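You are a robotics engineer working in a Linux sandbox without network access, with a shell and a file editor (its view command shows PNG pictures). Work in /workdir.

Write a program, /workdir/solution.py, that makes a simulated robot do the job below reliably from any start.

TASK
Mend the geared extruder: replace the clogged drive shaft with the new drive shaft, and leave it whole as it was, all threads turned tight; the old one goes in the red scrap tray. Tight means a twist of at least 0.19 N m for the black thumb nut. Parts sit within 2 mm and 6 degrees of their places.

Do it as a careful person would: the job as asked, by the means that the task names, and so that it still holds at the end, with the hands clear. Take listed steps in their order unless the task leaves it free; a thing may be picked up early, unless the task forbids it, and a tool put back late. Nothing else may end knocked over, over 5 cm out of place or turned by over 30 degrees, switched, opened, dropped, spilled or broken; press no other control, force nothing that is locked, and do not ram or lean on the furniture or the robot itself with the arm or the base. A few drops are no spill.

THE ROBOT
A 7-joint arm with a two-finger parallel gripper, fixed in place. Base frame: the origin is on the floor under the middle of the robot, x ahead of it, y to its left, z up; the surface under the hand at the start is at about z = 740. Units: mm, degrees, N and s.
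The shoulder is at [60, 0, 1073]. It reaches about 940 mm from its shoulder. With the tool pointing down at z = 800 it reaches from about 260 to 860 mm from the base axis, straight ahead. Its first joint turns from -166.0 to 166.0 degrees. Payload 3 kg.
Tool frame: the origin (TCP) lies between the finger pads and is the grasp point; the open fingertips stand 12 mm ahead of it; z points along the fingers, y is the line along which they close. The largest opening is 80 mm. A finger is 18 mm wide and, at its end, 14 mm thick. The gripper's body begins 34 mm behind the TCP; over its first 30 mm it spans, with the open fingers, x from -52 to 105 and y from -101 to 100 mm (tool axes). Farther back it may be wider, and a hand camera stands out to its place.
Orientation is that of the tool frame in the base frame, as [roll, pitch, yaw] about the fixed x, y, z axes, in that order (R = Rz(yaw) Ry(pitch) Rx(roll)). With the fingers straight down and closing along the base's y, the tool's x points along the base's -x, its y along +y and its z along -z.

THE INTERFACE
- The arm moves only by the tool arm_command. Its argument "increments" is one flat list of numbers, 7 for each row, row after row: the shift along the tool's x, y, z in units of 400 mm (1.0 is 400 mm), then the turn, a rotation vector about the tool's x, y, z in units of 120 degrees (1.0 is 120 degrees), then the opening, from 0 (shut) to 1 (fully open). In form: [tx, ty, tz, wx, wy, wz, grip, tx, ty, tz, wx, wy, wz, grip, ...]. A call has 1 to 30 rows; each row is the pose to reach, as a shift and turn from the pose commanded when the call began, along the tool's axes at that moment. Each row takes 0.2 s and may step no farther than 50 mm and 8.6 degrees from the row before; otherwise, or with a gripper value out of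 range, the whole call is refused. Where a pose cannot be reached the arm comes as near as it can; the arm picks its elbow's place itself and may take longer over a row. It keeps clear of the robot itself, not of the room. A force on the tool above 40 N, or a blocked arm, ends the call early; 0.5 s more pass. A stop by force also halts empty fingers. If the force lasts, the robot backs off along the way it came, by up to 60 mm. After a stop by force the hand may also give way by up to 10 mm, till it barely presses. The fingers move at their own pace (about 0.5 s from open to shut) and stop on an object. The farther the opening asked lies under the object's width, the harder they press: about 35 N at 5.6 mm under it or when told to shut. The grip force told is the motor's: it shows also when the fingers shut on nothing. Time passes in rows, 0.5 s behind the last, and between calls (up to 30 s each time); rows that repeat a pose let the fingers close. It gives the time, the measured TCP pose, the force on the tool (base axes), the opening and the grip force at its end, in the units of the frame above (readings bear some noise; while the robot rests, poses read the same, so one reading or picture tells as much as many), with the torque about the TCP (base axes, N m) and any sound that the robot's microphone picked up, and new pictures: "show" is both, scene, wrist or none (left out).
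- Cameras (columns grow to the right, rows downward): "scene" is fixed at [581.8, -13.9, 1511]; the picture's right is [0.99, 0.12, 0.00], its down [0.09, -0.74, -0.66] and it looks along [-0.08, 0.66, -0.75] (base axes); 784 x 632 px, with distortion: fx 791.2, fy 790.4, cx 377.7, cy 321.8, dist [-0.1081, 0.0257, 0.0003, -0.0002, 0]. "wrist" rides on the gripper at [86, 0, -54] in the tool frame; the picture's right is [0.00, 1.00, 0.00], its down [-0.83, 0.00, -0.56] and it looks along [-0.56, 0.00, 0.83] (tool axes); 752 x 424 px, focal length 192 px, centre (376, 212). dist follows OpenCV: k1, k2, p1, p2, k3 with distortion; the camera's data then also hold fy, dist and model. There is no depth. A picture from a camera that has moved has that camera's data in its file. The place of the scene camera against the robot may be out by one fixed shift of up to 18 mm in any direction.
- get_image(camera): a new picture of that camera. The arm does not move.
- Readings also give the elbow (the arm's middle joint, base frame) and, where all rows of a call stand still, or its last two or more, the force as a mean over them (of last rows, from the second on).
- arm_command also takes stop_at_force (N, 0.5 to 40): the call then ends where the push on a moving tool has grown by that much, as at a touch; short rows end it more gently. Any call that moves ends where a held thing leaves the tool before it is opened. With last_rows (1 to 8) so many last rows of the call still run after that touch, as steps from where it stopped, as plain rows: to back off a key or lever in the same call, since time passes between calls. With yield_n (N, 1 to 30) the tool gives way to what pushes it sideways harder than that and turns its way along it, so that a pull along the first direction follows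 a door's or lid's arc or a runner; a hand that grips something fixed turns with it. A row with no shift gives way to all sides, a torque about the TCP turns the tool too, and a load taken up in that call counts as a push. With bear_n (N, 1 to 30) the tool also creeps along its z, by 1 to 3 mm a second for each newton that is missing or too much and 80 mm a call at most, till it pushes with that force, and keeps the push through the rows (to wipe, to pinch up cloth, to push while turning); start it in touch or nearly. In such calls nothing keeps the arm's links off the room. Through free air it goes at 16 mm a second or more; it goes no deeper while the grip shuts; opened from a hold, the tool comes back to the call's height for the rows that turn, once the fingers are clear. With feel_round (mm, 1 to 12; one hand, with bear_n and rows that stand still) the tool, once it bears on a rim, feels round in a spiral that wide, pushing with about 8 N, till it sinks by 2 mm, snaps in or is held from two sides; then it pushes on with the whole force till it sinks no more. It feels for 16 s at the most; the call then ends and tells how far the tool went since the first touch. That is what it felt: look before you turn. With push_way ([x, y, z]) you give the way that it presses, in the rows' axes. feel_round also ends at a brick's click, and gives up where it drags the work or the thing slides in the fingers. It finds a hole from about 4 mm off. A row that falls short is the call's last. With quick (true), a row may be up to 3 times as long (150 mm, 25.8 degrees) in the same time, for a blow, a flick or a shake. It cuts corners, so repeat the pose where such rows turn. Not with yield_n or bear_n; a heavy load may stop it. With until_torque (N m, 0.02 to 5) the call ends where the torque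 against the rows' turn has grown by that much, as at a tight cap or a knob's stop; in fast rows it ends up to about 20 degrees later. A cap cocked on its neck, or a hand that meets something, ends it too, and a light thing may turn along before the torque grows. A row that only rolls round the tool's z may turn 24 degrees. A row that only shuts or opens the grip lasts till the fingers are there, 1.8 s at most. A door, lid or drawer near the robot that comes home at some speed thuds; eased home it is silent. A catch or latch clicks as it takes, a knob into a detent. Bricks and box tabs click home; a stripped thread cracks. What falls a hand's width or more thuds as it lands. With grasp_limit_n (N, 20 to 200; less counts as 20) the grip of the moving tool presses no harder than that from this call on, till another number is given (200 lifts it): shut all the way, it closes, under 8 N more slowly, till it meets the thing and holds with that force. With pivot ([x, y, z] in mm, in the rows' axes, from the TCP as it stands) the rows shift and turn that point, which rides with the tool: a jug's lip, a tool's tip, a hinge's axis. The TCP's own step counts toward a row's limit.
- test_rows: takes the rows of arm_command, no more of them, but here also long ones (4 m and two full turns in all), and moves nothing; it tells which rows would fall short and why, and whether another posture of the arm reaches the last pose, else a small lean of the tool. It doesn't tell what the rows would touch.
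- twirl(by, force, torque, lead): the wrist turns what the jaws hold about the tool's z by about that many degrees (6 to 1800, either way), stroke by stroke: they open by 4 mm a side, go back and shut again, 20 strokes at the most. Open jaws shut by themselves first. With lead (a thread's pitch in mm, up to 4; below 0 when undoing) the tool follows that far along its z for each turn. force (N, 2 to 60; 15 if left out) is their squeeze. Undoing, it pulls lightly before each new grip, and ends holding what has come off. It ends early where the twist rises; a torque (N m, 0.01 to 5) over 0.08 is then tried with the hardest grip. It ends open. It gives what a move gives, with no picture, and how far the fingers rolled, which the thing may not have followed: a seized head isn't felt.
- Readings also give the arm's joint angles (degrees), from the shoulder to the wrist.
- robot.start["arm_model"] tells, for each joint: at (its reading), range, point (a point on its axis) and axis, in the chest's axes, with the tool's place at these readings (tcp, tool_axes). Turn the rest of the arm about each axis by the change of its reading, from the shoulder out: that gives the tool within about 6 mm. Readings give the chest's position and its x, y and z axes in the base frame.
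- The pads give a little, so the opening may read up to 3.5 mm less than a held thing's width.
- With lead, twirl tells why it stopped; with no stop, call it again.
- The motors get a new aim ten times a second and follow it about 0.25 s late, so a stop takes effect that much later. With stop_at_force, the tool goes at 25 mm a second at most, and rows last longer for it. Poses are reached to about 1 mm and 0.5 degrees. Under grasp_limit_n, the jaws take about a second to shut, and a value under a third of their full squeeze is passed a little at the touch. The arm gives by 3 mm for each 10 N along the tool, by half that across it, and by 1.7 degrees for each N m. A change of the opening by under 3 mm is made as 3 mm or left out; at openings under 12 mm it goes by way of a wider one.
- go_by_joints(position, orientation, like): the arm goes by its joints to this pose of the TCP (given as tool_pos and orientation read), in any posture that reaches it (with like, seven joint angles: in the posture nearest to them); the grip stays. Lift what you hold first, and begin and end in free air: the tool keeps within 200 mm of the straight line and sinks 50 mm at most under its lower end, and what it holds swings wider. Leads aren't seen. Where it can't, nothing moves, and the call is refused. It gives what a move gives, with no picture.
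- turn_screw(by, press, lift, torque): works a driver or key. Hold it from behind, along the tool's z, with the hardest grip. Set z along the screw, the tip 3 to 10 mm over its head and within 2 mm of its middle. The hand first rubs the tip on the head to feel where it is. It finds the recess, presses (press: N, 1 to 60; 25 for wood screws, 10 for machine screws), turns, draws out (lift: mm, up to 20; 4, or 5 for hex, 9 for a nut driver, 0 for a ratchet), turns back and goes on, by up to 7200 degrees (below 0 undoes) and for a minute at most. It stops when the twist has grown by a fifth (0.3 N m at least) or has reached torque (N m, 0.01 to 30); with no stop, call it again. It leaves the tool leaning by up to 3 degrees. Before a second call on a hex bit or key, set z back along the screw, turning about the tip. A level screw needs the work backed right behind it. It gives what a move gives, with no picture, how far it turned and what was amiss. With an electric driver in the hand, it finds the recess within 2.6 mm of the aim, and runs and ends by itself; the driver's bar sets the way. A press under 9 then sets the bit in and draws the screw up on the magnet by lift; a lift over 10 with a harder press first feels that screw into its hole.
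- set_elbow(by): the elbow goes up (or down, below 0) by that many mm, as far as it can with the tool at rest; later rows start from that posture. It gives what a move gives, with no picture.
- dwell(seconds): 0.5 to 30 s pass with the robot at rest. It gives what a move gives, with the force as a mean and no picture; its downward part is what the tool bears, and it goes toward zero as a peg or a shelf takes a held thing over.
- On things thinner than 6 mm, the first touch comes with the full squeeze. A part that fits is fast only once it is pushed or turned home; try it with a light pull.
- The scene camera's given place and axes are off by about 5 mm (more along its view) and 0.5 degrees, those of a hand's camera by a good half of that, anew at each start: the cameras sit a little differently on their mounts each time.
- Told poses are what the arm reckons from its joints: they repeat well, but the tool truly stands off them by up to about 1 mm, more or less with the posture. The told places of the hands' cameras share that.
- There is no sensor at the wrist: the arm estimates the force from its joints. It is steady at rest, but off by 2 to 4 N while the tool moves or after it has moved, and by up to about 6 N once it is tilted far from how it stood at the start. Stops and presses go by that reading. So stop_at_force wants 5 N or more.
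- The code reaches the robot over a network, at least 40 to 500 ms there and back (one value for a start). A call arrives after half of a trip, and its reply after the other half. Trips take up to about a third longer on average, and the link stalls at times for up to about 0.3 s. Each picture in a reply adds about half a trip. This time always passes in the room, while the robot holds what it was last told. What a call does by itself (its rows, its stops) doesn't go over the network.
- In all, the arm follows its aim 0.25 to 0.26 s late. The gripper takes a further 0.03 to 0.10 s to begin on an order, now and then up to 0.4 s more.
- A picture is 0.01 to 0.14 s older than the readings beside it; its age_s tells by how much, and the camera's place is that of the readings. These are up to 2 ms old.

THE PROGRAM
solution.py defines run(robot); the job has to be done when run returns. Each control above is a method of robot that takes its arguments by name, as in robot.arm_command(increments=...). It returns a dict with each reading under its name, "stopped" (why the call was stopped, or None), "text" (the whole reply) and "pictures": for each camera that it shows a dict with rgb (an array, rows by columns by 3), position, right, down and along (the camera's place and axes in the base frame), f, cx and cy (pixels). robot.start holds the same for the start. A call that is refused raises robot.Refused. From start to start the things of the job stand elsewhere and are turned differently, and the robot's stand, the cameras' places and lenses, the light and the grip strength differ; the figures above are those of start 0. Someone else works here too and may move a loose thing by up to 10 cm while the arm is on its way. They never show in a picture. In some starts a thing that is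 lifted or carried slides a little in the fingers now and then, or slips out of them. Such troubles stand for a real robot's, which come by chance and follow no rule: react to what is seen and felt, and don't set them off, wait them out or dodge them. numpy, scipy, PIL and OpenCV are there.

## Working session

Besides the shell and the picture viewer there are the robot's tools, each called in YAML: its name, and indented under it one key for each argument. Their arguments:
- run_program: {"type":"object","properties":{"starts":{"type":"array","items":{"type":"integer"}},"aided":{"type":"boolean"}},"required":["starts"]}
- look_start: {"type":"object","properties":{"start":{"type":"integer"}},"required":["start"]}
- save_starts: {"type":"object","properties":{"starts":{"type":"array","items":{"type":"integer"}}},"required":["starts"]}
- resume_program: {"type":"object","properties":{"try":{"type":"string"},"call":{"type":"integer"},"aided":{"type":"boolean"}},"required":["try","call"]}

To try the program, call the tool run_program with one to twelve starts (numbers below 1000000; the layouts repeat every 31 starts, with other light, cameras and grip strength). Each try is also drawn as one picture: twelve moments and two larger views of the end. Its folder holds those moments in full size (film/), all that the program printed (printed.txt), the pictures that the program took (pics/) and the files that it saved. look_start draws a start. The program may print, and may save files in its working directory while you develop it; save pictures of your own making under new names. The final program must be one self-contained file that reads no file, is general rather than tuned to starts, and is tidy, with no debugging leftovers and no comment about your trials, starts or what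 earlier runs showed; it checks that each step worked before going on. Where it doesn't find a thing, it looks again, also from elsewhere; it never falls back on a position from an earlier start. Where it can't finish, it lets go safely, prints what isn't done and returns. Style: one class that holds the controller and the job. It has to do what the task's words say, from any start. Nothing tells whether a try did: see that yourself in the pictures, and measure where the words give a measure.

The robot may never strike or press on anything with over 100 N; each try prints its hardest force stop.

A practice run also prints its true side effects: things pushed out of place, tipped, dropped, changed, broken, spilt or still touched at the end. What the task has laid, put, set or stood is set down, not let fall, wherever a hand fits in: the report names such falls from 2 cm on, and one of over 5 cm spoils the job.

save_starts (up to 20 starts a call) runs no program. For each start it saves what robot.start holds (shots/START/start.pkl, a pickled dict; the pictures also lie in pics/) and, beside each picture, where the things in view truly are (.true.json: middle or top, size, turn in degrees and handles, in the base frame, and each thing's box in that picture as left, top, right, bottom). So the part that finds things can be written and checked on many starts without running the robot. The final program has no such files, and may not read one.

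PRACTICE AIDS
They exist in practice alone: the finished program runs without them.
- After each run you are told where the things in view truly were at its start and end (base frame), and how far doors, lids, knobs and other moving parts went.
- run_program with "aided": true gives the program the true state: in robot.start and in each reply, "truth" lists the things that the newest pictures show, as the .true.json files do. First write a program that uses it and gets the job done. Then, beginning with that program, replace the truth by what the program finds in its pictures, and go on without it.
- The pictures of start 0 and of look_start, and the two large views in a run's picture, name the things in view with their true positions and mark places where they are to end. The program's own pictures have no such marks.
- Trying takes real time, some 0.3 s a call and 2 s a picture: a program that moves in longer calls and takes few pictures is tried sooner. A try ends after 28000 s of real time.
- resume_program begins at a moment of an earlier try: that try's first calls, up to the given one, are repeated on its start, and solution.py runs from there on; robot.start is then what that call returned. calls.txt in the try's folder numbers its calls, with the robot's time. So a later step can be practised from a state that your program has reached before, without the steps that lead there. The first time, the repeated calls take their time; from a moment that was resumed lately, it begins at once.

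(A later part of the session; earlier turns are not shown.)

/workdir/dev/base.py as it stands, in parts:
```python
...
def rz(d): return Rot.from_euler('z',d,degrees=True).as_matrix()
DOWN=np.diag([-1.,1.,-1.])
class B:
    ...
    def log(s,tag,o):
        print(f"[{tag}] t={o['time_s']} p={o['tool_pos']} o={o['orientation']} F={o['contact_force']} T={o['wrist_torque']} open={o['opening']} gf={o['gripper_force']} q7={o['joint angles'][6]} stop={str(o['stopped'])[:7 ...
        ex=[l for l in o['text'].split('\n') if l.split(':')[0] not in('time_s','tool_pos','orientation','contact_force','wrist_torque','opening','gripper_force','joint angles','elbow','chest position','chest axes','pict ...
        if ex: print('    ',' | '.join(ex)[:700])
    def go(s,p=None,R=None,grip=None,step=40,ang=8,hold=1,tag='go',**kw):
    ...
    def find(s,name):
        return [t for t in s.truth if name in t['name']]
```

run_program:
  starts: [0,1,11,13,16,23]
  aided: true

```text
start 0: the program ran to its end; ended at 38 s after 28 calls; force stops 0; side effects: none; picture: runs/017_start0/film.png
truly, at the start (base frame, mm): idler bearing middle [543.0, 543.0, 775.0], turned -45.0 degrees; new drive shaft middle [370.0, 605.0, 775.0], turned -26.0 degrees; green bearing cover middle [559.0, 559.0, 791.0], turned -45.0 degrees; small white gear middle [587.0, 587.0, 807.0], turned 45.0 degrees; big white gear middle [559.0, 559.0, 808.0], turned -45.0 degrees; black thumb nut middle [515.0, 602.0, 803.0], turned -45.0 degrees; black thumb nut middle [602.0, 515.0, 803.0], turned -45.0 degrees; clogged drive shaft middle [559.0, 559.0, 790.0], turned -45.0 degrees; red scrap tray top [714.0, 424.0, 744.0], turned -45.0 degrees; orange shaft holder middle [449.0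, 689.0, 747.0], turned -45.0 degrees
truly, at the end (base frame, mm): idler bearing middle [543.0, 543.0, 775.0], turned -45.0 degrees; new drive shaft middle [370.0, 605.0, 775.0], turned -26.0 degrees; green bearing cover middle [559.0, 559.0, 791.0], turned -45.0 degrees; small white gear middle [587.0, 587.0, 807.0], turned 45.0 degrees; big white gear middle [559.0, 559.0, 808.0], turned -45.0 degrees; black thumb nut middle [515.0, 602.0, 803.0], turned -45.0 degrees; black thumb nut middle [602.0, 515.0, 803.0], turned -45.0 degrees; clogged drive shaft middle [559.0, 559.0, 790.0], turned -45.0 degrees; red scrap tray top [714.0, 424.0, 744.0], turned -45.0 degrees; orange shaft holder middle [449.0, 689.0, 747.0], turned -45.0 degrees; red scrap tray middle [714.0, 424.0, 754.0], turned -45.0 degrees; narrow terminal block middle [328.0, 789.0, 754.0], turned -45.0 degrees; brown pizza box inner wall middle [771.0, 234.0, 741.0], turned to 0.0 degrees (shut 90.0, open 0.0); wide terminal block middle [304.0, 813.0, 754.0], turned -45.0 degrees
truly, parts that move: brown pizza box inner wall turns from 90 (shut) to 0 (open) degrees: 0 at the start, 0 to 0 on the way, 0 at the end
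ike': [49.3470802117134, 0, 0, 110, 0, 70, 0]}] t=2.2 p=[424.5, 424.2, 1000.2] o=[179.9, 0.0, -135.0] F=[0.9, 0.4, 0.6] T=[0.0, 0.07, 0.0] open=80.0 gf=0.0 q7=3.9 stop=None
[52.5, 6.5, -3.3, 121.4, 0.6, 52.2, 3.9]
[go] t=3.7 p=[424.7, 425.1, 949.7] o=[179.9, -0.1, -135.1] F=[0.5, 0.1, 0.8] T=[-0.07, -0.15, 0.2] open=80.0 gf=0.1 q7=3.9 stop=None
[go] t=6.0 p=[559.2, 559.5, 950.2] o=[179.9, 0.0, -135.1] F=[0.5, 0.5, 1.3] T=[-0.01, -0.26, -0.01] open=80.0 gf=0.1 q7=2.6 stop=None
[49.5, 44.0, -1.8, 70.8, 1.5, 65.3, 2.6]
[go] t=9.4 p=[545.0, 573.9, 861.9] o=[179.9, -0.2, -50.0] F=[0.6, 0.1, 1.0] T=[-0.03, -0.2, -0.01] open=80.0 gf=0.1 q7=-74.3 stop=None
[40.8, 51.6, 13.1, 72.0, -12.4, 57.9, -74.3]
[go] t=12.9 p=[573.2, 573.8, 862.1] o=[179.9, 0.0, -135.2] F=[0.7, 0.7, 0.4] T=[-0.1, -0.08, -0.01] open=80.0 gf=0.0 q7=3.1 stop=None
[go] t=16.4 p=[573.3, 544.8, 861.5] o=[179.8, -0.1, 140.0] F=[-0.1, -0.4, 1.4] T=[-0.01, 0.01, 0.16] open=80.0 gf=0.0 q7=79.4 stop=None
[57.9, 51.3, -16.1, 73.5, 15.0, 57.1, 79.4]
[go] t=20.0 p=[559.5, 559.4, 849.8] o=[179.9, 0.1, -134.9] F=[0.1, 0.1, 0.3] T=[0.08, -0.23, 0.03] open=36.0 gf=0.0 q7=3.0 stop=None
[touch] t=23.5 p=[559.4, 559.1, 819.4] o=[179.9, 0.1, -134.9] F=[0.0, 0.3, 1.9] T=[-0.01, -0.18, 0.04] open=36.0 gf=0.1 q7=3.1 stop=stopped in row 13: the force on the tool changed by as much as was ask
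[dwell{'seconds': 0.5}] t=24.8 p=[559.4, 559.1, 819.4] o=[179.9, 0.1, -134.9] F=[0.2, 0.2, 1.8] T=[0.0, -0.18, 0.03] open=36.0 gf=0.1 q7=3.1 stop=None
[go] t=26.1 p=[559.0, 559.4, 870.0] o=[-179.7, 0.0, -134.9] F=[0.9, 0.4, 1.0] T=[-0.07, -0.02, -0.02] open=36.0 gf=0.1 q7=3.4 stop=None
[go] t=28.3 p=[356.3, 578.2, 869.3] o=[-179.7, 0.0, -134.9] F=[0.4, -0.3, 0.5] T=[0.12, -0.06, -0.01] open=36.0 gf=0.2 q7=19.5 stop=None
[go] t=29.8 p=[365.5, 596.4, 844.7] o=[-179.7, -0.1, -134.9] F=[0.3, -1.4, -0.6] T=[0.11, -0.08, -0.06] open=36.0 gf=0.0 q7=19.6 stop=None
[60.3, 37.6, 2.9, 98.9, -2.9, 43.8, 19.6]
[go] t=31.1 p=[365.1, 596.8, 885.1] o=[-179.8, 0.0, -134.9] F=[0.3, 0.1, 1.3] T=[-0.01, -0.15, 0.0] open=36.0 gf=0.0 q7=19.6 stop=None
[go] t=33.7 p=[381.3, 383.2, 860.6] o=[-179.7, -0.1, -135.3] F=[0.2, -0.1, 1.0] T=[0.09, -0.03, 0.03] open=80.0 gf=0.1 q7=6.4 stop=None
[go] t=36.2 p=[381.3, 383.2, 860.5] o=[-179.7, -0.1, -135.3] F=[0.1, -0.1, 1.1] T=[0.08, -0.04, 0.02] open=40.0 gf=0.1 q7=6.4 stop=None
[go] t=38.2 p=[381.3, 383.2, 860.5] o=[-179.7, -0.1, -135.3] F=[0.2, -0.2, 1.0] T=[0.09, -0.02, 0.03] open=0.0 gf=27.4 q7=6.4 stop=None

start 1: the program ran to its end; ended at 44 s after 28 calls; force stops 0; side effects: none; picture: runs/017_start1/film.png
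truly, at the start (base frame, mm): idler bearing middle [472.0, -614.0, 775.0], turned -135.0 degrees; new drive shaft middle [353.0, -661.0, 775.0], turned -140.0 degrees; green bearing cover middle [488.0, -629.0, 791.0], turned -135.0 degrees; small white gear middle [517.0, -658.0, 807.0], turned -45.0 degrees; big white gear middle [488.0, -629.0, 808.0], turned -135.0 degrees; black thumb nut middle [532.0, -585.0, 803.0], turned -135.0 degrees; black thumb nut middle [444.0, -673.0, 803.0], turned -135.0 degrees; clogged drive shaft middle [488.0, -629.0, 790.0], turned -135.0 degrees; red scrap tray top [354.0, -785.0, 744.0], turned -135.0 degrees
truly, at the end (base frame, mm): idler bearing middle [472.0, -614.0, 775.0], turned -135.0 degrees; new drive shaft middle [353.0, -661.0, 775.0], turned -140.0 degrees; green bearing cover middle [488.0, -629.0, 791.0], turned -135.0 degrees; small white gear middle [517.0, -658.0, 807.0], turned -45.0 degrees; big white gear middle [488.0, -629.0, 808.0], turned -135.0 degrees; black thumb nut middle [532.0, -585.0, 803.0], turned -135.0 degrees; black thumb nut middle [444.0, -673.0, 803.0], turned -135.0 degrees; clogged drive shaft middle [488.0, -629.0, 790.0], turned -135.0 degrees; red scrap tray top [354.0, -785.0, 744.0], turned -135.0 degrees; orange shaft holder middle [619.0, -520.0, 747.0], turned -135.0 degrees; red scrap tray middle [354.0, -785.0, 754.0], turned -135.0 degrees; narrow terminal block middle [718.0, -399.0, 754.0], turned -135.0 degrees; brown pizza box inner wall middle [163.0, -841.0, 741.0], turned to 0.0 degrees (shut 90.0, open 0.0)
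truly, parts that move: brown pizza box inner wall turns from 90 (shut) to 0 (open) degrees: 0 at the start, 0 to 0 on the way, 0 at the end; brown pizza box wall top turns from 90 (shut) to 0 (open) degrees: -0 at the start, -0 to -0 on the way, -0 at the end; brown pizza box front wall turns from 90 (shut) to 0 (open) degrees: -0 at the start, -0 to -0 on the way, -0 at the end; brown pizza box right front ear turns from 90 (shut) to 0 (open) degrees: -0 at the start, -0 to -0 on the way, -0 at the end; brown pizza box left front ear turns from 90 (shut) to 0 (open) degrees: -0 at the start, -0 to -0 on the way, -0 at the end
519962, 0, 0, 110, 0, 70, 0]}] t=1.9 p=[354.3, -494.4, 999.5] o=[-179.9, 0.1, 134.9] F=[1.7, 0.8, 0.1] T=[-0.04, 0.13, 0.11] open=79.9 gf=0.1 q7=-14.4 stop=None
[-57.0, 9.0, -2.3, 118.2, 0.4, 52.7, -14.4]
[go] t=3.5 p=[353.0, -494.7, 950.5] o=[179.9, -0.2, 135.1] F=[0.5, 0.8, -1.2] T=[-0.03, 0.02, 0.06] open=79.9 gf=0.0 q7=-15.1 stop=None
[go] t=6.2 p=[487.9, -629.0, 949.7] o=[179.9, -0.3, 135.1] F=[-0.2, 1.3, -1.2] T=[-0.08, -0.06, 0.12] open=79.9 gf=0.0 q7=-11.6 stop=None
[-54.5, 47.0, -2.1, 65.5, 1.7, 67.8, -11.6]
[go] t=10.1 p=[501.3, -614.5, 862.4] o=[179.8, 0.2, -139.8] F=[1.6, 0.4, -0.8] T=[-0.02, 0.13, 0.13] open=79.9 gf=0.0 q7=-89.9 stop=None
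[-61.9, 52.6, 11.2, 69.8, -10.2, 58.8, -89.9]
[go] t=14.0 p=[501.5, -642.8, 861.9] o=[179.7, -0.1, 135.3] F=[0.5, 1.1, 1.2] T=[-0.1, -0.03, 0.05] open=79.9 gf=0.0 q7=-11.7 stop=None
[go] t=17.9 p=[473.6, -642.9, 862.1] o=[-179.9, -0.2, 49.9] F=[1.6, -0.1, 0.4] T=[-0.01, 0.18, 0.1] open=79.9 gf=0.1 q7=65.9 stop=None
[-46.6, 55.2, -16.7, 66.2, 15.8, 60.8, 65.9]
[go] t=22.0 p=[487.6, -628.5, 850.6] o=[179.8, -0.4, 134.9] F=[1.1, 0.8, 1.0] T=[0.01, 0.14, 0.09] open=35.6 gf=0.0 q7=-12.0 stop=None
[touch] t=26.0 p=[487.8, -628.6, 819.6] o=[179.9, -0.2, 134.9] F=[1.6, 0.5, 1.3] T=[0.05, 0.2, 0.0] open=35.6 gf=0.0 q7=-12.0 stop=stopped in row 13: the force on the tool changed by as much as was ask
[dwell{'seconds': 0.5}] t=27.8 p=[487.8, -628.7, 819.6] o=[179.9, -0.2, 134.9] F=[1.5, 0.8, 1.2] T=[0.03, 0.18, 0.02] open=35.6 gf=0.3 q7=-12.0 stop=None
[go] t=29.2 p=[487.7, -628.7, 870.3] o=[179.9, 0.0, 135.4] F=[0.3, 0.4, -0.5] T=[0.01, -0.1, 0.06] open=35.6 gf=0.0 q7=-12.5 stop=None
[go] t=31.2 p=[339.9, -634.3, 869.6] o=[179.9, 0.0, 135.4] F=[1.6, 0.4, -0.4] T=[0.07, 0.07, 0.17] open=35.6 gf=0.1 q7=-24.1 stop=None
[go] t=33.1 p=[348.8, -652.1, 844.8] o=[179.9, 0.0, 135.4] F=[1.5, -0.2, 0.0] T=[0.14, 0.11, 0.12] open=35.6 gf=0.0 q7=-24.1 stop=None
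[-62.2, 44.7, -4.8, 86.2, 4.6, 49.4, -24.1]
[go] t=35.1 p=[348.7, -652.2, 884.5] o=[179.9, 0.0, 135.4] F=[0.7, -2.0, -1.5] T=[0.32, 0.03, 0.04] open=35.6 gf=0.0 q7=-24.0 stop=None
[go] t=37.9 p=[310.2, -452.4, 859.9] o=[179.9, 0.0, 135.4] F=[0.9, -1.2, 0.0] T=[0.21, 0.0, 0.08] open=79.7 gf=0.1 q7=-18.9 stop=None
[go] t=40.4 p=[310.2, -452.5, 859.9] o=[179.9, 0.0, 135.4] F=[0.9, -1.2, 0.1] T=[0.21, 0.0, 0.07] open=39.8 gf=0.0 q7=-18.9 stop=None
[go] t=43.3 p=[310.2, -452.5, 859.9] o=[179.9, 0.0, 135.4] F=[0.9, -1.1, 0.2] T=[0.21, 0.0, 0.07] open=0.0 gf=33.4 q7=-18.9 stop=None

start 11: the program crashed; ended at 0 s after 1 calls; force stops 0; side effects: none; picture: runs/017_start11/film.png
truly, at the start (base frame, mm): idler bearing middle [0.0, 668.0, 775.0], turned 0.0 degrees; new drive shaft middle [26.0, 523.0, 775.0], turned 92.0 degrees; green bearing cover middle [0.0, 690.0, 791.0], turned 0.0 degrees; small white gear middle [0.0, 731.0, 807.0], turned 90.0 degrees; big white gear middle [0.0, 690.0, 808.0], turned 0.0 degrees; black thumb nut middle [-62.0, 690.0, 803.0], turned 0.0 degrees; black thumb nut middle [62.0, 690.0, 803.0], turned 0.0 degrees; clogged drive shaft middle [0.0, 690.0, 790.0], turned 0.0 degrees; red scrap tray top [205.0, 705.0, 744.0], turned 0.0 degrees
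truly, at the end (base frame, mm): idler bearing middle [0.0, 668.0, 775.0], turned 0.0 degrees; new drive shaft middle [26.0, 523.0, 775.0], turned 92.0 degrees; green bearing cover middle [0.0, 690.0, 791.0], turned 0.0 degrees; small white gear middle [0.0, 731.0, 807.0], turned 90.0 degrees; big white gear middle [0.0, 690.0, 808.0], turned 0.0 degrees; black thumb nut middle [-62.0, 690.0, 803.0], turned 0.0 degrees; black thumb nut middle [62.0, 690.0, 803.0], turned 0.0 degrees; clogged drive shaft middle [0.0, 690.0, 790.0], turned 0.0 degrees; red scrap tray top [205.0, 705.0, 744.0], turned 0.0 degrees
Traceback (most recent call last):
  File "solution.py", line 13, in run
    b.call('go_by_joints',position=[float(x) for x in p],orientation=[float(x) for x in ori],like=[float(az),0,0,110,0,70,0])
    ~~~~~~^^^^^^^^^^^^^^^^^^^^^^^^^^^^^^^^^^^^^^^^^^^^^^^^^^^^^^^^^^^^^^^^^^^^^^^^^^^^^^^^^^^^^^^^^^^^^^^^^^^^^^^^^^^^^^^^^^^
  File "/workdir/dev/base.py", line 34, in call
    o=getattr(s.r,name)(**kw); s.upd(o); s.log(name+str(kw),o); s.sync(); return o
Refused: it found no way there; nothing moved

start 13: the program ran to its end; ended at 40 s after 28 calls; force stops 0; side effects: none; picture: runs/017_start13/film.png
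truly, at the start (base frame, mm): idler bearing middle [50.0, 618.0, 775.0], turned 0.0 degrees; new drive shaft middle [56.0, 803.0, 775.0], turned 23.0 degrees; green bearing cover middle [50.0, 640.0, 791.0], turned 0.0 degrees; small white gear middle [50.0, 681.0, 807.0], turned 90.0 degrees; big white gear middle [50.0, 640.0, 808.0], turned 0.0 degrees; black thumb nut middle [-12.0, 640.0, 803.0], turned 0.0 degrees; black thumb nut middle [112.0, 640.0, 803.0], turned 0.0 degrees; clogged drive shaft middle [50.0, 640.0, 790.0], turned 0.0 degrees; red scrap tray top [255.0, 655.0, 744.0], turned 0.0 degrees
truly, at the end (base frame, mm): idler bearing middle [50.0, 618.0, 775.0], turned 0.0 degrees; new drive shaft middle [56.0, 803.0, 775.0], turned 23.0 degrees; green bearing cover middle [50.0, 640.0, 791.0], turned 0.0 degrees; small white gear middle [50.0, 681.0, 807.0], turned 90.0 degrees; big white gear middle [50.0, 640.0, 808.0], turned 0.0 degrees; black thumb nut middle [-12.0, 640.0, 803.0], turned 0.0 degrees; black thumb nut middle [112.0, 640.0, 803.0], turned 0.0 degrees; clogged drive shaft middle [50.0, 640.0, 790.0], turned 0.0 degrees; red scrap tray top [255.0, 655.0, 744.0], turned 0.0 degrees; orange shaft holder middle [-120.0, 655.0, 747.0], turned 0.0 degrees; red scrap tray middle [255.0, 655.0, 754.0], turned 0.0 degrees; narrow terminal block middle [-276.0, 640.0, 754.0], turned 0.0 degrees; brown pizza box inner wall middle [430.0, 560.0, 741.0], turned to 0.0 degrees (shut 90.0, open 0.0)
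truly, parts that move: brown pizza box inner wall turns from 90 (shut) to 0 (open) degrees: 0 at the start, 0 to 0 on the way, 0 at the end
97, 0.0, -90.00000000000003], 'like': [91.27303002005671, 0, 0, 110, 0, 70, 0]}] t=2.6 p=[50.0, 450.1, 1000.1] o=[179.8, 0.0, -89.8] F=[0.7, -0.8, 0.6] T=[0.16, 0.08, -0.1] open=79.9 gf=0.0 q7=0.7 stop=None
[90.4, -11.2, 0.8, 142.6, 0.5, 48.6, 0.7]
[go] t=4.1 p=[50.5, 449.8, 950.1] o=[-179.8, 0.1, -90.4] F=[0.8, 0.0, 0.3] T=[0.06, 0.01, 0.29] open=79.9 gf=0.1 q7=1.7 stop=None
[go] t=6.5 p=[51.3, 640.0, 949.7] o=[-179.8, 0.1, -90.4] F=[-0.1, -0.4, -1.0] T=[0.08, -0.13, 0.06] open=79.9 gf=0.0 q7=2.5 stop=None
[87.6, 23.2, 3.6, 105.4, -2.1, 51.4, 2.5]
[go] t=10.0 p=[31.3, 639.6, 861.4] o=[180.0, -0.4, -5.1] F=[0.1, -0.5, 0.3] T=[0.03, -0.03, 0.07] open=79.9 gf=0.1 q7=-73.5 stop=None
[77.3, 32.6, 16.5, 106.6, -13.7, 42.7, -73.5]
[go] t=13.6 p=[51.3, 660.1, 861.6] o=[-179.9, -0.2, -90.1] F=[0.1, 0.2, -0.7] T=[-0.27, -0.1, -0.04] open=79.9 gf=0.1 q7=1.5 stop=None
[go] t=17.2 p=[71.3, 639.5, 862.3] o=[179.8, 0.2, -175.2] F=[0.6, -0.5, -0.4] T=[0.01, 0.24, 0.0] open=79.9 gf=0.0 q7=76.2 stop=None
[104.3, 32.3, -16.4, 106.9, 12.7, 42.3, 76.2]
[go] t=20.9 p=[51.0, 639.8, 850.4] o=[-179.8, 0.2, -90.3] F=[1.2, 0.2, -0.6] T=[0.04, 0.0, 0.11] open=36.0 gf=0.1 q7=1.4 stop=None
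[touch] t=24.4 p=[51.7, 639.8, 819.4] o=[-179.8, 0.2, -90.3] F=[0.7, -0.1, 0.8] T=[0.02, -0.11, 0.34] open=36.0 gf=0.2 q7=1.5 stop=stopped in row 13: the force on the tool changed by as much as was ask
[dwell{'seconds': 0.5}] t=25.8 p=[51.6, 639.8, 819.5] o=[-179.8, 0.2, -90.3] F=[0.7, 0.1, 0.2] T=[0.04, -0.1, 0.32] open=36.0 gf=0.0 q7=1.6 stop=None
[go] t=27.1 p=[49.4, 640.2, 869.8] o=[179.8, -0.1, -89.8] F=[0.6, 0.4, -0.2] T=[-0.17, 0.15, 0.3] open=36.0 gf=0.0 q7=1.1 stop=None
[go] t=29.0 p=[56.1, 773.1, 868.9] o=[179.9, -0.2, -89.8] F=[0.6, -0.8, -0.4] T=[-0.05, 0.1, 0.14] open=36.0 gf=0.1 q7=0.8 stop=None
[go] t=30.5 p=[55.3, 793.1, 844.1] o=[179.9, -0.2, -89.8] F=[0.8, -0.6, -1.0] T=[0.15, -0.05, 0.01] open=36.0 gf=0.1 q7=0.7 stop=None
[89.4, 65.0, 2.0, 48.9, -1.8, 66.3, 0.7]
[go] t=31.9 p=[56.0, 793.3, 884.6] o=[179.9, -0.1, -89.8] F=[0.6, -0.1, -1.0] T=[0.03, 0.11, -0.01] open=36.0 gf=0.0 q7=0.7 stop=None
[go] t=35.6 p=[50.7, 390.0, 860.6] o=[179.9, -0.3, -89.8] F=[0.6, 0.0, -0.1] T=[0.08, 0.1, 0.14] open=79.9 gf=0.0 q7=0.8 stop=None
[go] t=37.7 p=[50.7, 390.0, 860.6] o=[179.9, -0.3, -89.8] F=[0.5, 0.0, -0.2] T=[0.06, 0.1, 0.14] open=40.0 gf=0.2 q7=0.8 stop=None
[go] t=39.9 p=[50.7, 390.0, 860.6] o=[179.9, -0.3, -89.8] F=[0.5, 0.0, -0.2] T=[0.09, 0.09, 0.14] open=0.0 gf=28.8 q7=0.8 stop=None

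start 16: the program ran to its end; ended at 40 s after 28 calls; force stops 0; side effects: none; picture: runs/017_start16/film.png
truly, at the start (base frame, mm): idler bearing middle [100.0, 668.0, 775.0], turned 0.0 degrees; new drive shaft middle [-130.0, 637.0, 775.0], turned 130.0 degrees; green bearing cover middle [100.0, 690.0, 791.0], turned 0.0 degrees; small white gear middle [100.0, 731.0, 807.0], turned 90.0 degrees; big white gear middle [100.0, 690.0, 808.0], turned 0.0 degrees; black thumb nut middle [38.0, 690.0, 803.0], turned 0.0 degrees; black thumb nut middle [162.0, 690.0, 803.0], turned 0.0 degrees; clogged drive shaft middle [100.0, 690.0, 790.0], turned 0.0 degrees; red scrap tray top [305.0, 705.0, 744.0], turned 0.0 degrees; orange shaft holder middle [-70.0, 705.0, 747.0], turned 0.0 degrees
truly, at the end (base frame, mm): idler bearing middle [100.0, 668.0, 775.0], turned 0.0 degrees; new drive shaft middle [-130.0, 637.0, 775.0], turned 130.0 degrees; green bearing cover middle [100.0, 690.0, 791.0], turned 0.0 degrees; small white gear middle [100.0, 731.0, 807.0], turned 90.0 degrees; big white gear middle [100.0, 690.0, 808.0], turned 0.0 degrees; black thumb nut middle [38.0, 690.0, 803.0], turned 0.0 degrees; black thumb nut middle [162.0, 690.0, 803.0], turned 0.0 degrees; clogged drive shaft middle [100.0, 690.0, 790.0], turned 0.0 degrees; red scrap tray top [305.0, 705.0, 744.0], turned 0.0 degrees; orange shaft holder middle [-70.0, 705.0, 747.0], turned 0.0 degrees; red scrap tray middle [305.0, 705.0, 754.0], turned 0.0 degrees; narrow terminal block middle [-226.0, 690.0, 754.0], turned 0.0 degrees; brown pizza box inner wall middle [480.0, 610.0, 741.0], turned to 0.0 degrees (shut 90.0, open 0.0)
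truly, parts that move: brown pizza box inner wall turns from 90 (shut) to 0 (open) degrees: 0 at the start, 0 to 0 on the way, 0 at the end
[85.42607874009914, 0, 0, 110, 0, 70, 0]}] t=2.9 p=[100.2, 499.9, 999.9] o=[-179.9, 0.0, -89.9] F=[-1.4, 0.9, 1.2] T=[-0.13, -0.28, 0.19] open=80.0 gf=0.1 q7=-4.8 stop=None
[79.7, -2.7, 5.7, 133.1, 0.3, 49.6, -4.8]
[go] t=4.4 p=[99.9, 500.0, 949.8] o=[-179.9, 0.0, -90.0] F=[-0.4, -0.6, 0.6] T=[-0.07, -0.22, 0.09] open=80.0 gf=0.1 q7=-4.3 stop=None
[go] t=6.8 p=[100.3, 689.7, 949.7] o=[-179.9, 0.0, -90.0] F=[-0.2, -1.1, 0.4] T=[-0.05, -0.07, 0.07] open=80.0 gf=0.1 q7=-2.0 stop=None
[83.6, 31.8, 3.7, 91.5, -2.4, 56.8, -2.0]
[go] t=10.3 p=[79.6, 690.3, 861.9] o=[-179.7, 0.1, -5.2] F=[0.5, -0.6, 1.2] T=[-0.01, 0.19, 0.0] open=80.0 gf=0.0 q7=-77.8 stop=None
[73.6, 40.4, 17.4, 93.3, -14.9, 48.2, -77.8]
[go] t=13.9 p=[99.7, 709.6, 862.1] o=[179.7, 0.2, -89.9] F=[-1.0, 0.3, -0.2] T=[-0.2, -0.16, 0.07] open=80.0 gf=0.2 q7=-2.8 stop=None
[go] t=17.5 p=[119.8, 690.3, 861.8] o=[179.9, -0.1, -175.1] F=[-1.0, 0.3, 1.1] T=[0.09, -0.14, 0.02] open=80.0 gf=0.0 q7=72.9 stop=None
[97.2, 40.4, -14.5, 92.5, 12.6, 48.6, 72.9]
[go] t=21.2 p=[100.1, 690.1, 850.3] o=[180.0, 0.2, -90.1] F=[-0.3, -0.3, 1.2] T=[0.05, -0.06, 0.03] open=35.9 gf=0.0 q7=-2.3 stop=None
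[touch] t=24.8 p=[99.8, 690.0, 819.7] o=[180.0, 0.1, -90.1] F=[0.9, -1.1, 2.1] T=[0.07, 0.03, 0.01] open=35.9 gf=0.2 q7=-2.1 stop=stopped in row 13: the force on the tool changed by as much as was ask
[dwell{'seconds': 0.5}] t=26.3 p=[99.8, 690.0, 819.7] o=[180.0, 0.2, -90.1] F=[1.0, -0.6, 1.8] T=[0.06, 0.01, 0.0] open=35.9 gf=0.0 q7=-2.0 stop=None
[go] t=27.6 p=[100.5, 690.5, 869.5] o=[179.9, -0.3, -90.1] F=[-0.2, -0.1, 0.3] T=[-0.15, -0.05, 0.15] open=35.9 gf=0.0 q7=-2.1 stop=None
[go] t=29.8 p=[-121.3, 608.2, 870.1] o=[180.0, -0.3, -90.1] F=[-0.3, -0.1, -0.1] T=[0.1, 0.07, 0.07] open=35.9 gf=0.1 q7=19.3 stop=None
[go] t=31.4 p=[-126.9, 627.8, 845.3] o=[179.9, -0.3, -90.1] F=[1.5, 0.9, 1.1] T=[-0.17, 0.17, 0.0] open=35.9 gf=0.1 q7=19.5 stop=None
[101.3, 35.5, 5.7, 102.7, -4.7, 42.4, 19.5]
[go] t=32.8 p=[-126.6, 628.3, 885.5] o=[179.9, -0.3, -90.1] F=[-0.4, 0.9, 0.3] T=[-0.22, -0.05, -0.11] open=35.9 gf=0.1 q7=19.4 stop=None
[go] t=35.8 p=[100.1, 439.9, 860.2] o=[179.9, -0.2, -90.0] F=[0.3, 2.1, 0.6] T=[-0.42, 0.05, -0.11] open=80.0 gf=0.1 q7=-4.7 stop=None
[go] t=38.0 p=[100.1, 439.9, 860.2] o=[179.9, -0.2, -90.0] F=[0.3, 2.0, 0.6] T=[-0.42, 0.06, -0.11] open=40.0 gf=0.0 q7=-4.7 stop=None
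[go] t=40.1 p=[100.1, 439.9, 860.2] o=[179.9, -0.2, -90.0] F=[0.1, 1.9, 0.6] T=[-0.38, 0.03, -0.14] open=0.0 gf=31.7 q7=-4.7 stop=None

start 23: the program ran to its end; ended at 45 s after 28 calls; force stops 0; side effects: none; picture: runs/017_start23/film.png
truly, at the start (base frame, mm): idler bearing middle [543.0, 543.0, 775.0], turned -45.0 degrees; new drive shaft middle [661.0, 583.0, 775.0], turned 133.0 degrees; green bearing cover middle [559.0, 559.0, 791.0], turned -45.0 degrees; small white gear middle [587.0, 587.0, 807.0], turned 45.0 degrees; big white gear middle [559.0, 559.0, 808.0], turned -45.0 degrees; black thumb nut middle [515.0, 602.0, 803.0], turned -45.0 degrees; black thumb nut middle [602.0, 515.0, 803.0], turned -45.0 degrees; clogged drive shaft middle [559.0, 559.0, 790.0], turned -45.0 degrees; red scrap tray top [714.0, 424.0, 744.0], turned -45.0 degrees
truly, at the end (base frame, mm): idler bearing middle [543.0, 543.0, 775.0], turned -45.0 degrees; new drive shaft middle [661.0, 583.0, 775.0], turned 133.0 degrees; green bearing cover middle [559.0, 559.0, 791.0], turned -45.0 degrees; small white gear middle [587.0, 587.0, 807.0], turned 45.0 degrees; big white gear middle [559.0, 559.0, 808.0], turned -45.0 degrees; black thumb nut middle [515.0, 602.0, 803.0], turned -45.0 degrees; black thumb nut middle [602.0, 515.0, 803.0], turned -45.0 degrees; clogged drive shaft middle [559.0, 559.0, 790.0], turned -45.0 degrees; red scrap tray top [714.0, 424.0, 744.0], turned -45.0 degrees; orange shaft holder middle [449.0, 689.0, 747.0], turned -45.0 degrees; red scrap tray middle [714.0, 424.0, 754.0], turned -45.0 degrees; narrow terminal block middle [328.0, 789.0, 754.0], turned -45.0 degrees; brown pizza box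 inner wall middle [771.0, 234.0, 741.0], turned to 0.0 degrees (shut 90.0, open 0.0)
truly, parts that move: brown pizza box inner wall turns from 90 (shut) to 0 (open) degrees: 0 at the start, 0 to 0 on the way, 0 at the end; brown pizza box wall top turns from 90 (shut) to 0 (open) degrees: -0 at the start, -0 to -0 on the way, -0 at the end; brown pizza box left front ear turns from 90 (shut) to 0 (open) degrees: -0 at the start, -0 to -0 on the way, -0 at the end
] open=80.0 gf=0.0 q7=4.8 stop=None
[44.2, 6.4, 5.3, 121.6, -0.8, 51.8, 4.8]
[go] t=5.4 p=[424.7, 424.5, 950.6] o=[-180.0, 0.0, -134.9] F=[1.0, -0.3, -0.8] T=[0.18, -0.1, -0.04] open=80.0 gf=0.1 q7=4.1 stop=None
[go] t=8.2 p=[559.5, 559.0, 949.3] o=[-180.0, 0.0, -134.9] F=[1.4, 0.0, -0.8] T=[0.0, -0.09, -0.17] open=80.0 gf=0.0 q7=3.1 stop=None
[48.3, 43.9, -0.1, 71.0, 0.0, 65.1, 3.1]
[go] t=12.0 p=[545.3, 573.2, 861.3] o=[179.7, -0.1, -50.1] F=[-0.7, 0.2, 0.2] T=[0.07, -0.37, -0.18] open=80.0 gf=0.2 q7=-73.8 stop=None
[39.7, 51.9, 14.6, 71.8, -13.5, 58.3, -73.8]
[go] t=15.8 p=[574.0, 573.1, 861.2] o=[-180.0, -0.3, -135.1] F=[-0.6, 0.3, -0.6] T=[-0.11, -0.3, -0.11] open=80.0 gf=0.1 q7=2.8 stop=None
[go] t=19.8 p=[573.9, 544.6, 861.5] o=[179.9, -0.2, 139.7] F=[-0.3, 0.2, -0.2] T=[0.08, -0.18, -0.2] open=80.0 gf=0.1 q7=80.2 stop=None
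[57.0, 51.1, -14.7, 73.4, 13.8, 57.1, 80.2]
[go] t=23.8 p=[559.5, 558.7, 849.7] o=[179.9, -0.1, -135.1] F=[-0.3, 0.2, -0.1] T=[0.07, -0.38, 0.07] open=35.5 gf=0.0 q7=3.0 stop=None
[touch] t=27.7 p=[559.2, 559.3, 819.1] o=[180.0, -0.1, -135.1] F=[0.1, 0.4, -0.5] T=[0.09, -0.34, 0.09] open=35.5 gf=0.1 q7=3.1 stop=stopped in row 13: the force on the tool changed by as much as was ask
[dwell{'seconds': 0.5}] t=29.4 p=[559.2, 559.2, 819.1] o=[179.9, -0.1, -135.1] F=[0.0, 0.3, -0.6] T=[0.07, -0.33, 0.12] open=35.5 gf=0.1 q7=3.1 stop=None
[go] t=30.8 p=[558.9, 559.0, 869.6] o=[179.9, -0.1, -135.1] F=[1.3, 0.3, -1.2] T=[-0.11, -0.09, -0.01] open=35.5 gf=0.1 q7=3.2 stop=None
[go] t=32.8 p=[639.3, 561.7, 869.7] o=[180.0, -0.1, -135.1] F=[0.2, 0.5, -0.5] T=[0.07, -0.37, 0.01] open=35.5 gf=0.0 q7=-0.8 stop=None
[go] t=34.2 p=[639.0, 561.8, 869.0] o=[180.0, -0.1, -135.1] F=[-0.2, 0.1, -0.2] T=[0.11, -0.36, 0.02] open=35.5 gf=0.0 q7=-0.8 stop=None
     out of reach, approached as far as the arm can: row 1 (row 1: the arm is stretched; short by 31.0 mm and 0.0 degrees)
[44.2, 74.6, -0.4, 27.7, 0.4, 77.9, -0.8]
[go] t=36.0 p=[638.6, 560.8, 909.0] o=[179.9, -0.1, -135.1] F=[1.3, 1.5, 0.4] T=[-0.3, -0.16, -0.16] open=35.5 gf=0.0 q7=-0.8 stop=None
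[go] t=39.9 p=[367.9, 367.4, 884.1] o=[179.9, -0.3, -135.1] F=[0.2, 0.5, -1.5] T=[0.07, -0.17, -0.06] open=79.6 gf=0.1 q7=5.6 stop=None
[go] t=42.3 p=[367.9, 367.4, 884.1] o=[179.9, -0.3, -135.1] F=[0.2, 0.5, -1.5] T=[0.06, -0.16, -0.05] open=39.5 gf=0.0 q7=5.6 stop=None
[go] t=44.7 p=[367.9, 367.4, 884.1] o=[179.9, -0.3, -135.1] F=[0.2, 0.5, -1.5] T=[0.08, -0.18, -0.05] open=0.0 gf=34.4 q7=5.6 stop=None
```

```bash
cd /workdir; cat runs/016_start11/printed.txt | cut -c1-600; cat runs/016_start11/calls.txt | head -20; python3 - <<'E'
import pickle
for s in range(31):
    d=pickle.load(open(f'shots/{s}/start.pkl','rb'))
    print(s,d['joint angles'],d['tool_pos'],d['elbow'])
print(d['text'])
E
```

```text
G31.8 (-128,-78,71|0,0) up(-128,-78,115|0,0)
1 3.2 s arm_command
2 7.6 s arm_command
3 10.2 s arm_command
4 12.1 s arm_command
5 12.2 s get_image
6 14.2 s arm_command
7 14.4 s get_image
0 [58.4, -5.1, 0.2, 119.1, 0.0, 66.0, 58.6] [334.3, 449.0, 1107.5] [88.1, 45.8, 1395.1]
1 [-54.7, -20.1, -1.8, 142.7, -0.7, 57.5, -56.0] [293.8, -354.8, 1054.3] [40.0, 24.0, 1397.8]
2 [30.6, -15.2, 1.2, 134.5, 0.4, 60.7, 31.6] [450.3, 243.3, 1076.7] [56.0, -0.0, 1399.9]
3 [26.9, -20.5, 1.3, 138.8, 0.5, 61.8, 27.8] [440.0, 204.0, 1081.6] [29.0, -13.8, 1397.8]
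4 [72.5, -16.2, -11.3, 130.5, -3.5, 65.5, 63.1] [290.1, 403.2, 1107.6] [72.2, -15.0, 1399.1]
5 [62.6, -11.8, -5.2, 132.7, -1.2, 59.1, 58.2] [318.5, 399.5, 1065.4] [74.1, 11.1, 1399.0]
6 [67.7, -8.3, 44.4, 129.2, 6.9, 57.0, 108.1] [-138.7, 462.8, 1046.7] [10.9, 33.1, 1394.1]
7 [65.5, -15.2, 0.7, 139.2, 0.2, 55.9, 66.1] [241.3, 411.1, 1046.2] [58.0, -2.1, 1400.1]
8 [71.3, -10.8, 12.8, 135.3, 2.9, 55.2, 82.2] [105.8, 471.5, 1040.4] [48.9, 25.0, 1398.1]
9 [52.0, -14.4, 42.8, 124.7, 10.6, 66.3, 89.6] [-8.8, 491.2, 1106.7] [3.8, 18.8, 1394.0]
10 [37.5, -16.0, 0.3, 143.1, 0.1, 52.9, 37.8] [404.9, 267.5, 1026.6] [54.0, -3.9, 1399.9]
11 [55.4, -43.0, 60.5, 133.8, 37.9, 74.5, 96.0] [-204.9, 356.0, 1086.7] [-105.1, -112.0, 1331.9]
12 [18.2, -35.9, 0.2, 150.6, 0.2, 65.1, 18.5] [395.5, 111.7, 1084.8] [-51.9, -36.9, 1377.0]
13 [78.6, -33.4, 0.0, 151.6, 0.1, 61.8, 78.6] [131.2, 353.4, 1066.3] [39.0, -103.1, 1382.0]
14 [73.4, -32.3, 0.4, 144.8, 0.2, 67.5, 73.6] [164.6, 359.9, 1106.4] [30.9, -95.1, 1384.0]
15 [50.3, -19.1, 0.5, 134.2, 0.2, 64.9, 50.7] [340.7, 345.4, 1103.2] [43.0, -18.8, 1398.8]
16 [49.0, -22.8, 44.5, 132.0, 17.4, 65.7, 83.9] [-2.9, 456.6, 1094.1] [-29.0, -14.1, 1386.9]
17 [64.9, -11.6, 21.4, 128.4, 4.8, 62.5, 83.7] [82.2, 487.7, 1086.3] [38.1, 22.9, 1398.2]
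18 [-16.1, -28.6, -12.2, 150.5, -6.9, 57.8, -23.2] [393.6, -182.8, 1046.6] [-22.2, 5.8, 1388.9]
19 [65.1, -5.1, 1.3, 118.7, 0.1, 66.5, 66.3] [271.2, 482.7, 1109.9] [81.1, 50.0, 1395.2]
20 [67.3, -34.6, 0.8, 153.1, 0.5, 61.5, 67.7] [191.7, 327.7, 1062.2] [16.1, -101.9, 1380.0]
21 [53.0, -9.4, 38.6, 126.1, 6.7, 61.4, 88.0] [32.4, 504.9, 1076.8] [26.1, 40.1, 1394.9]
22 [20.3, -36.6, 1.5, 147.2, 0.9, 69.5, 21.1] [388.6, 132.4, 1111.5] [-56.2, -40.0, 1376.0]
23 [6.2, -44.0, -6.3, 151.9, -4.6, 71.9, 3.1] [379.7, -7.1, 1109.7] [-98.9, -25.9, 1357.0]
24 [48.8, -19.4, 0.4, 134.4, 0.1, 65.0, 49.2] [349.5, 336.4, 1103.8] [42.0, -20.2, 1398.1]
25 [-101.4, 4.7, -0.1, 118.3, 0.0, 57.1, -101.4] [-51.9, -551.6, 1034.1] [39.0, -106.0, 1380.8]
26 [68.9, -30.1, 29.1, 143.9, 15.8, 63.8, 87.5] [-14.4, 392.6, 1077.3] [-11.9, -74.9, 1382.9]
27 [26.7, -20.9, 0.3, 138.9, 0.1, 62.1, 26.9] [443.3, 195.4, 1083.2] [28.2, -16.0, 1398.1]
28 [111.0, -8.4, 5.5, 121.5, 0.9, 66.8, 116.1] [-169.6, 454.4, 1115.1] [40.1, 30.1, 1398.0]
29 [33.5, -24.0, 0.6, 137.8, 0.3, 66.2, 34.0] [407.1, 235.8, 1108.5] [14.9, -28.9, 1395.0]
30 [65.7, -20.1, 21.1, 134.9, 7.9, 64.1, 82.2] [71.1, 445.6, 1095.5] [18.1, -21.0, 1396.0]
time_s: 0.0
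tool_pos: [71.1, 445.6, 1095.5]
orientation: [180.0, 0.0, -180.0]
contact_force: [0.0, 0.0, 0.0]
wrist_torque: [0.0, 0.0, 0.0]
opening: 80.0
gripper_force: 0.1
joint angles: [65.7, -20.1, 21.1, 134.9, 7.9, 64.1, 82.2]
elbow: [18.1, -21.0, 1396.0]
chest position: [0.0, -0.0, 1072.8]
chest axes: [[1.0, 0.0, 0.0], [0.0, 1.0, 0.0], [0.0, 0.0, 1.0]]
```

View /workdir/runs/016_start11/film.png

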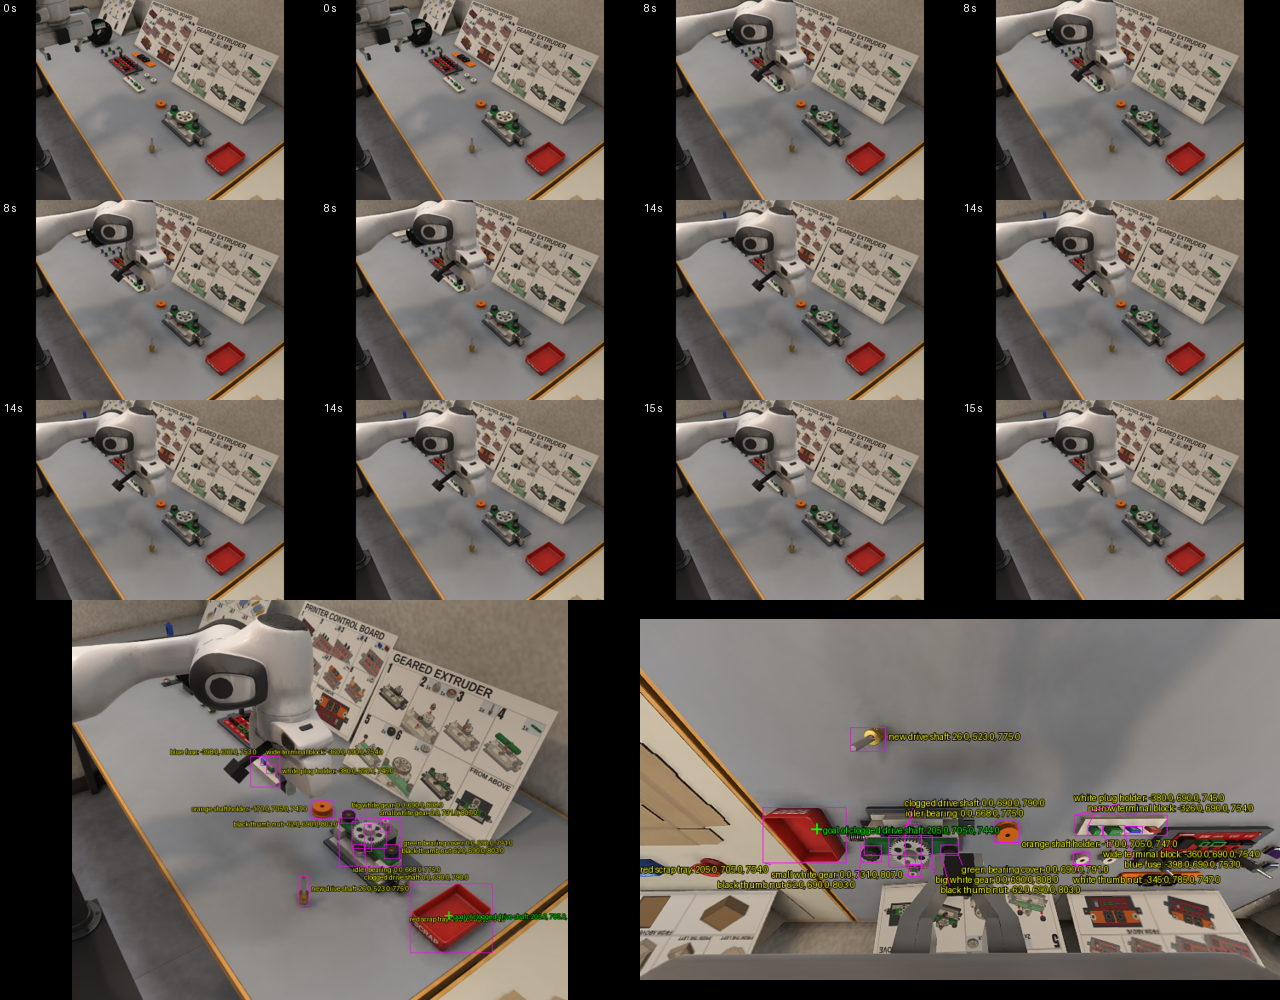

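```bash
cd /workdir; cat > solution.py <<'E'
import sys; sys.path.insert(0,'/workdir/dev')
from base import *
def run(robot):
    b=B(robot)
    b.log=lambda tag,o: print(tag[:14],o['tool_pos'],o['orientation'][2],o['joint angles'],o['elbow'],o['stopped'],[l[:260] for l in o['text'].split('\n') if l.split(':')[0] not in('time_s','tool_pos','orientation','contact_force','wrist_torque','opening','gripper_force','joint angles','elbow','chest position','chest axes','pictures','truth') and not l.startswith('mean force')])
    g=np.array(b.find('big white gear')[0]['centre'],float); sg=np.array(b.find('small white gear')[0]['centre'],float)
    v=sg-g; yaw=round((np.degrees(np.arctan2(v[1],v[0]))-90)/45)*45
    E=rz(yaw); C=np.array([g[0],g[1],0]); W=lambda x,y,z:C+E@np.array([x,y,z],float)
    R0=E@rz(90)@DOWN
    def tr(f,*a,**k):
        try: f(*a,**k)
        except robot.Refused as e: print('refused',e)
    tr(b.call,'set_elbow',by=150)
    b.go(W(0,-190,1050),R0)
    tr(b.call,'set_elbow',by=150)
    b.go(W(0,0,950),R0)
    tr(b.call,'set_elbow',by=150)
    b.go(W(0,0,860),R0)
    b.go(W(-220,0,860),R0)
    b.go(W(-220,0,860),rz(-80)@R0)
    b.go(W(-220,0,860),R0)
    b.go(W(-220,0,860),rz(90)@R0)
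    b.go(W(-220,0,860),rz(180)@R0)
    b.go(W(-220,0,860),rz(90)@R0)
    b.go(W(0,0,860),R0)
E
```

```text
(no output)
```

run_program:
  starts: [11]
  aided: true

```text
start 11: the program ran to its end; ended at 28 s after 13 calls; force stops 0; side effects: none; picture: runs/018_start11/film.png
truly, at the start (base frame, mm): idler bearing middle [0.0, 668.0, 775.0], turned 0.0 degrees; new drive shaft middle [26.0, 523.0, 775.0], turned 92.0 degrees; green bearing cover middle [0.0, 690.0, 791.0], turned 0.0 degrees; small white gear middle [0.0, 731.0, 807.0], turned 90.0 degrees; big white gear middle [0.0, 690.0, 808.0], turned 0.0 degrees; black thumb nut middle [-62.0, 690.0, 803.0], turned 0.0 degrees; black thumb nut middle [62.0, 690.0, 803.0], turned 0.0 degrees; clogged drive shaft middle [0.0, 690.0, 790.0], turned 0.0 degrees; red scrap tray top [205.0, 705.0, 744.0], turned 0.0 degrees
truly, at the end (base frame, mm): idler bearing middle [0.0, 668.0, 775.0], turned 0.0 degrees; new drive shaft middle [26.0, 523.0, 775.0], turned 92.0 degrees; green bearing cover middle [0.0, 690.0, 791.0], turned 0.0 degrees; small white gear middle [0.0, 731.0, 807.0], turned 90.0 degrees; big white gear middle [0.0, 690.0, 808.0], turned 0.0 degrees; black thumb nut middle [-62.0, 690.0, 803.0], turned 0.0 degrees; black thumb nut middle [62.0, 690.0, 803.0], turned 0.0 degrees; clogged drive shaft middle [0.0, 690.0, 790.0], turned 0.0 degrees; red scrap tray top [205.0, 705.0, 744.0], turned 0.0 degrees; orange shaft holder middle [-170.0, 705.0, 747.0], turned 0.0 degrees; red scrap tray middle [205.0, 705.0, 754.0], turned 0.0 degrees; narrow terminal block middle [-326.0, 690.0, 754.0], turned 0.0 degrees
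8.0 mm and 3.0 degrees)", "joints allow a turn about the tool's z of: [110.0, 0.0]"]
set_elbow{'by' [-91.7, 435.0, 1065.7] -130.2 [14.1, -79.1, 65.9, 129.0, 65.9, 101.0, 10.5] [-253.0, -1.1, 1166.0] None ['out of reach, approached as far as the arm can: row 1']
go [-53.3, 542.0, 1017.6] -113.4 [-5.2, -79.6, 76.0, 115.3, 74.7, 97.9, -9.5] [-239.0, 107.9, 1149.8] None ["out of reach, approached as far as the arm can: row 4 (row 4: the arm would meet the robot's body; short by 25.0 mm and 3.0 degrees)", "joints allow a turn about the tool's z of: [120.0, 0.0]"]
set_elbow{'by' [-53.5, 541.7, 1017.7] -113.4 [-5.1, -79.6, 76.0, 115.5, 74.7, 97.8, -9.4] [-239.0, 107.0, 1149.9] None ['out of reach, approached as far as the arm can: row 1']
go [-53.5, 541.7, 1017.7] -113.4 [-5.1, -79.6, 76.0, 115.5, 74.7, 97.8, -9.4] [-239.0, 107.0, 1149.9] None ["out of reach, approached as far as the arm can: row 1 (row 1: the arm would meet the robot's body; short by 37.0 mm and 4.0 degrees)", "joints allow a turn about the tool's z of: [120.0, 0.0]"]
go [-110.0, 565.9, 1018.0] -113.4 [-7.1, -84.7, 74.5, 107.3, 80.2, 102.9, -2.8] [-240.1, 117.9, 1124.1] None ["out of reach, approached as far as the arm can: row 2 (row 2: the arm would meet the robot's body; short by 12.0 mm and 0.0 degrees)", "joints allow a turn about the tool's z of: [70.0, -30.0]"]
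go [-109.8, 565.8, 1017.9] 166.6 [-6.8, -83.5, 75.2, 107.4, 79.3, 101.9, 77.3] [-239.9, 116.0, 1129.8] None ["joints allow a turn about the tool's z of: [40.0, 0.0]"]
go [-109.6, 565.8, 1017.6] -113.4 [-7.2, -84.7, 74.5, 107.3, 80.3, 103.1, -3.0] [-240.2, 118.1, 1123.9] None ["joints allow a turn about the tool's z of: [70.0, -30.0]"]
go [-109.7, 565.9, 1017.6] -23.7 [-7.0, -83.1, 75.5, 107.1, 79.0, 101.9, -92.4] [-239.2, 116.8, 1130.9] None ["joints allow a turn about the tool's z of: [80.0, -10.0]"]
go [-109.7, 565.8, 1017.3] 66.7 [-7.3, -84.8, 74.5, 107.2, 80.4, 103.2, -183.0] [-240.1, 118.9, 1123.1] None ["joints allow a turn about the tool's z of: [60.0, -20.0]"]
go [-109.3, 565.7, 1017.6] -23.3 [-6.8, -83.6, 75.2, 107.5, 79.4, 101.9, -92.9] [-240.1, 115.8, 1129.0] None ["joints allow a turn about the tool's z of: [80.0, -10.0]"]
go [-6.5, 520.6, 1017.3] -69.5 [-7.5, -86.0, 72.3, 120.7, 77.3, 103.0, -60.7] [-241.1, 119.0, 1119.9] None ["out of reach, approached as far as the arm can: row 7 (row 7: the arm would meet the robot's body; short by 16.0 mm and 7.0 degrees)", "joints allow a turn about the tool's z of: [20.0, 0.0]"]
```

```bash
cd /workdir; cat runs/018_start11/printed.txt | head -5
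```

```text
set_elbow{'by' [-204.8, 356.4, 1086.9] 180.0 [74.2, -28.3, 47.4, 135.4, 22.3, 66.2, 108.5] [-25.8, -79.8, 1378.0] None ['out of reach, approached as far as the arm can: row 1']
go [-91.4, 435.1, 1065.6] -130.0 [14.0, -79.0, 65.9, 129.0, 65.9, 101.0, 10.3] [-253.0, -1.1, 1166.0] None ["out of reach, approached as far as the arm can: row 7 (row 7: the arm would meet the robot's body; short by 8.0 mm and 3.0 degrees)", "joints allow a turn about the tool's z of: [110.0, 0.0]"]
set_elbow{'by' [-91.7, 435.0, 1065.7] -130.2 [14.1, -79.1, 65.9, 129.0, 65.9, 101.0, 10.5] [-253.0, -1.1, 1166.0] None ['out of reach, approached as far as the arm can: row 1']
go [-53.3, 542.0, 1017.6] -113.4 [-5.2, -79.6, 76.0, 115.3, 74.7, 97.9, -9.5] [-239.0, 107.9, 1149.8] None ["out of reach, approached as far as the arm can: row 4 (row 4: the arm would meet the robot's body; short by 25.0 mm and 3.0 degrees)", "joints allow a turn about the tool's z of: [120.0, 0.0]"]
set_elbow{'by' [-53.5, 541.7, 1017.7] -113.4 [-5.1, -79.6, 76.0, 115.5, 74.7, 97.8, -9.4] [-239.0, 107.0, 1149.9] None ['out of reach, approached as far as the arm can: row 1']
```

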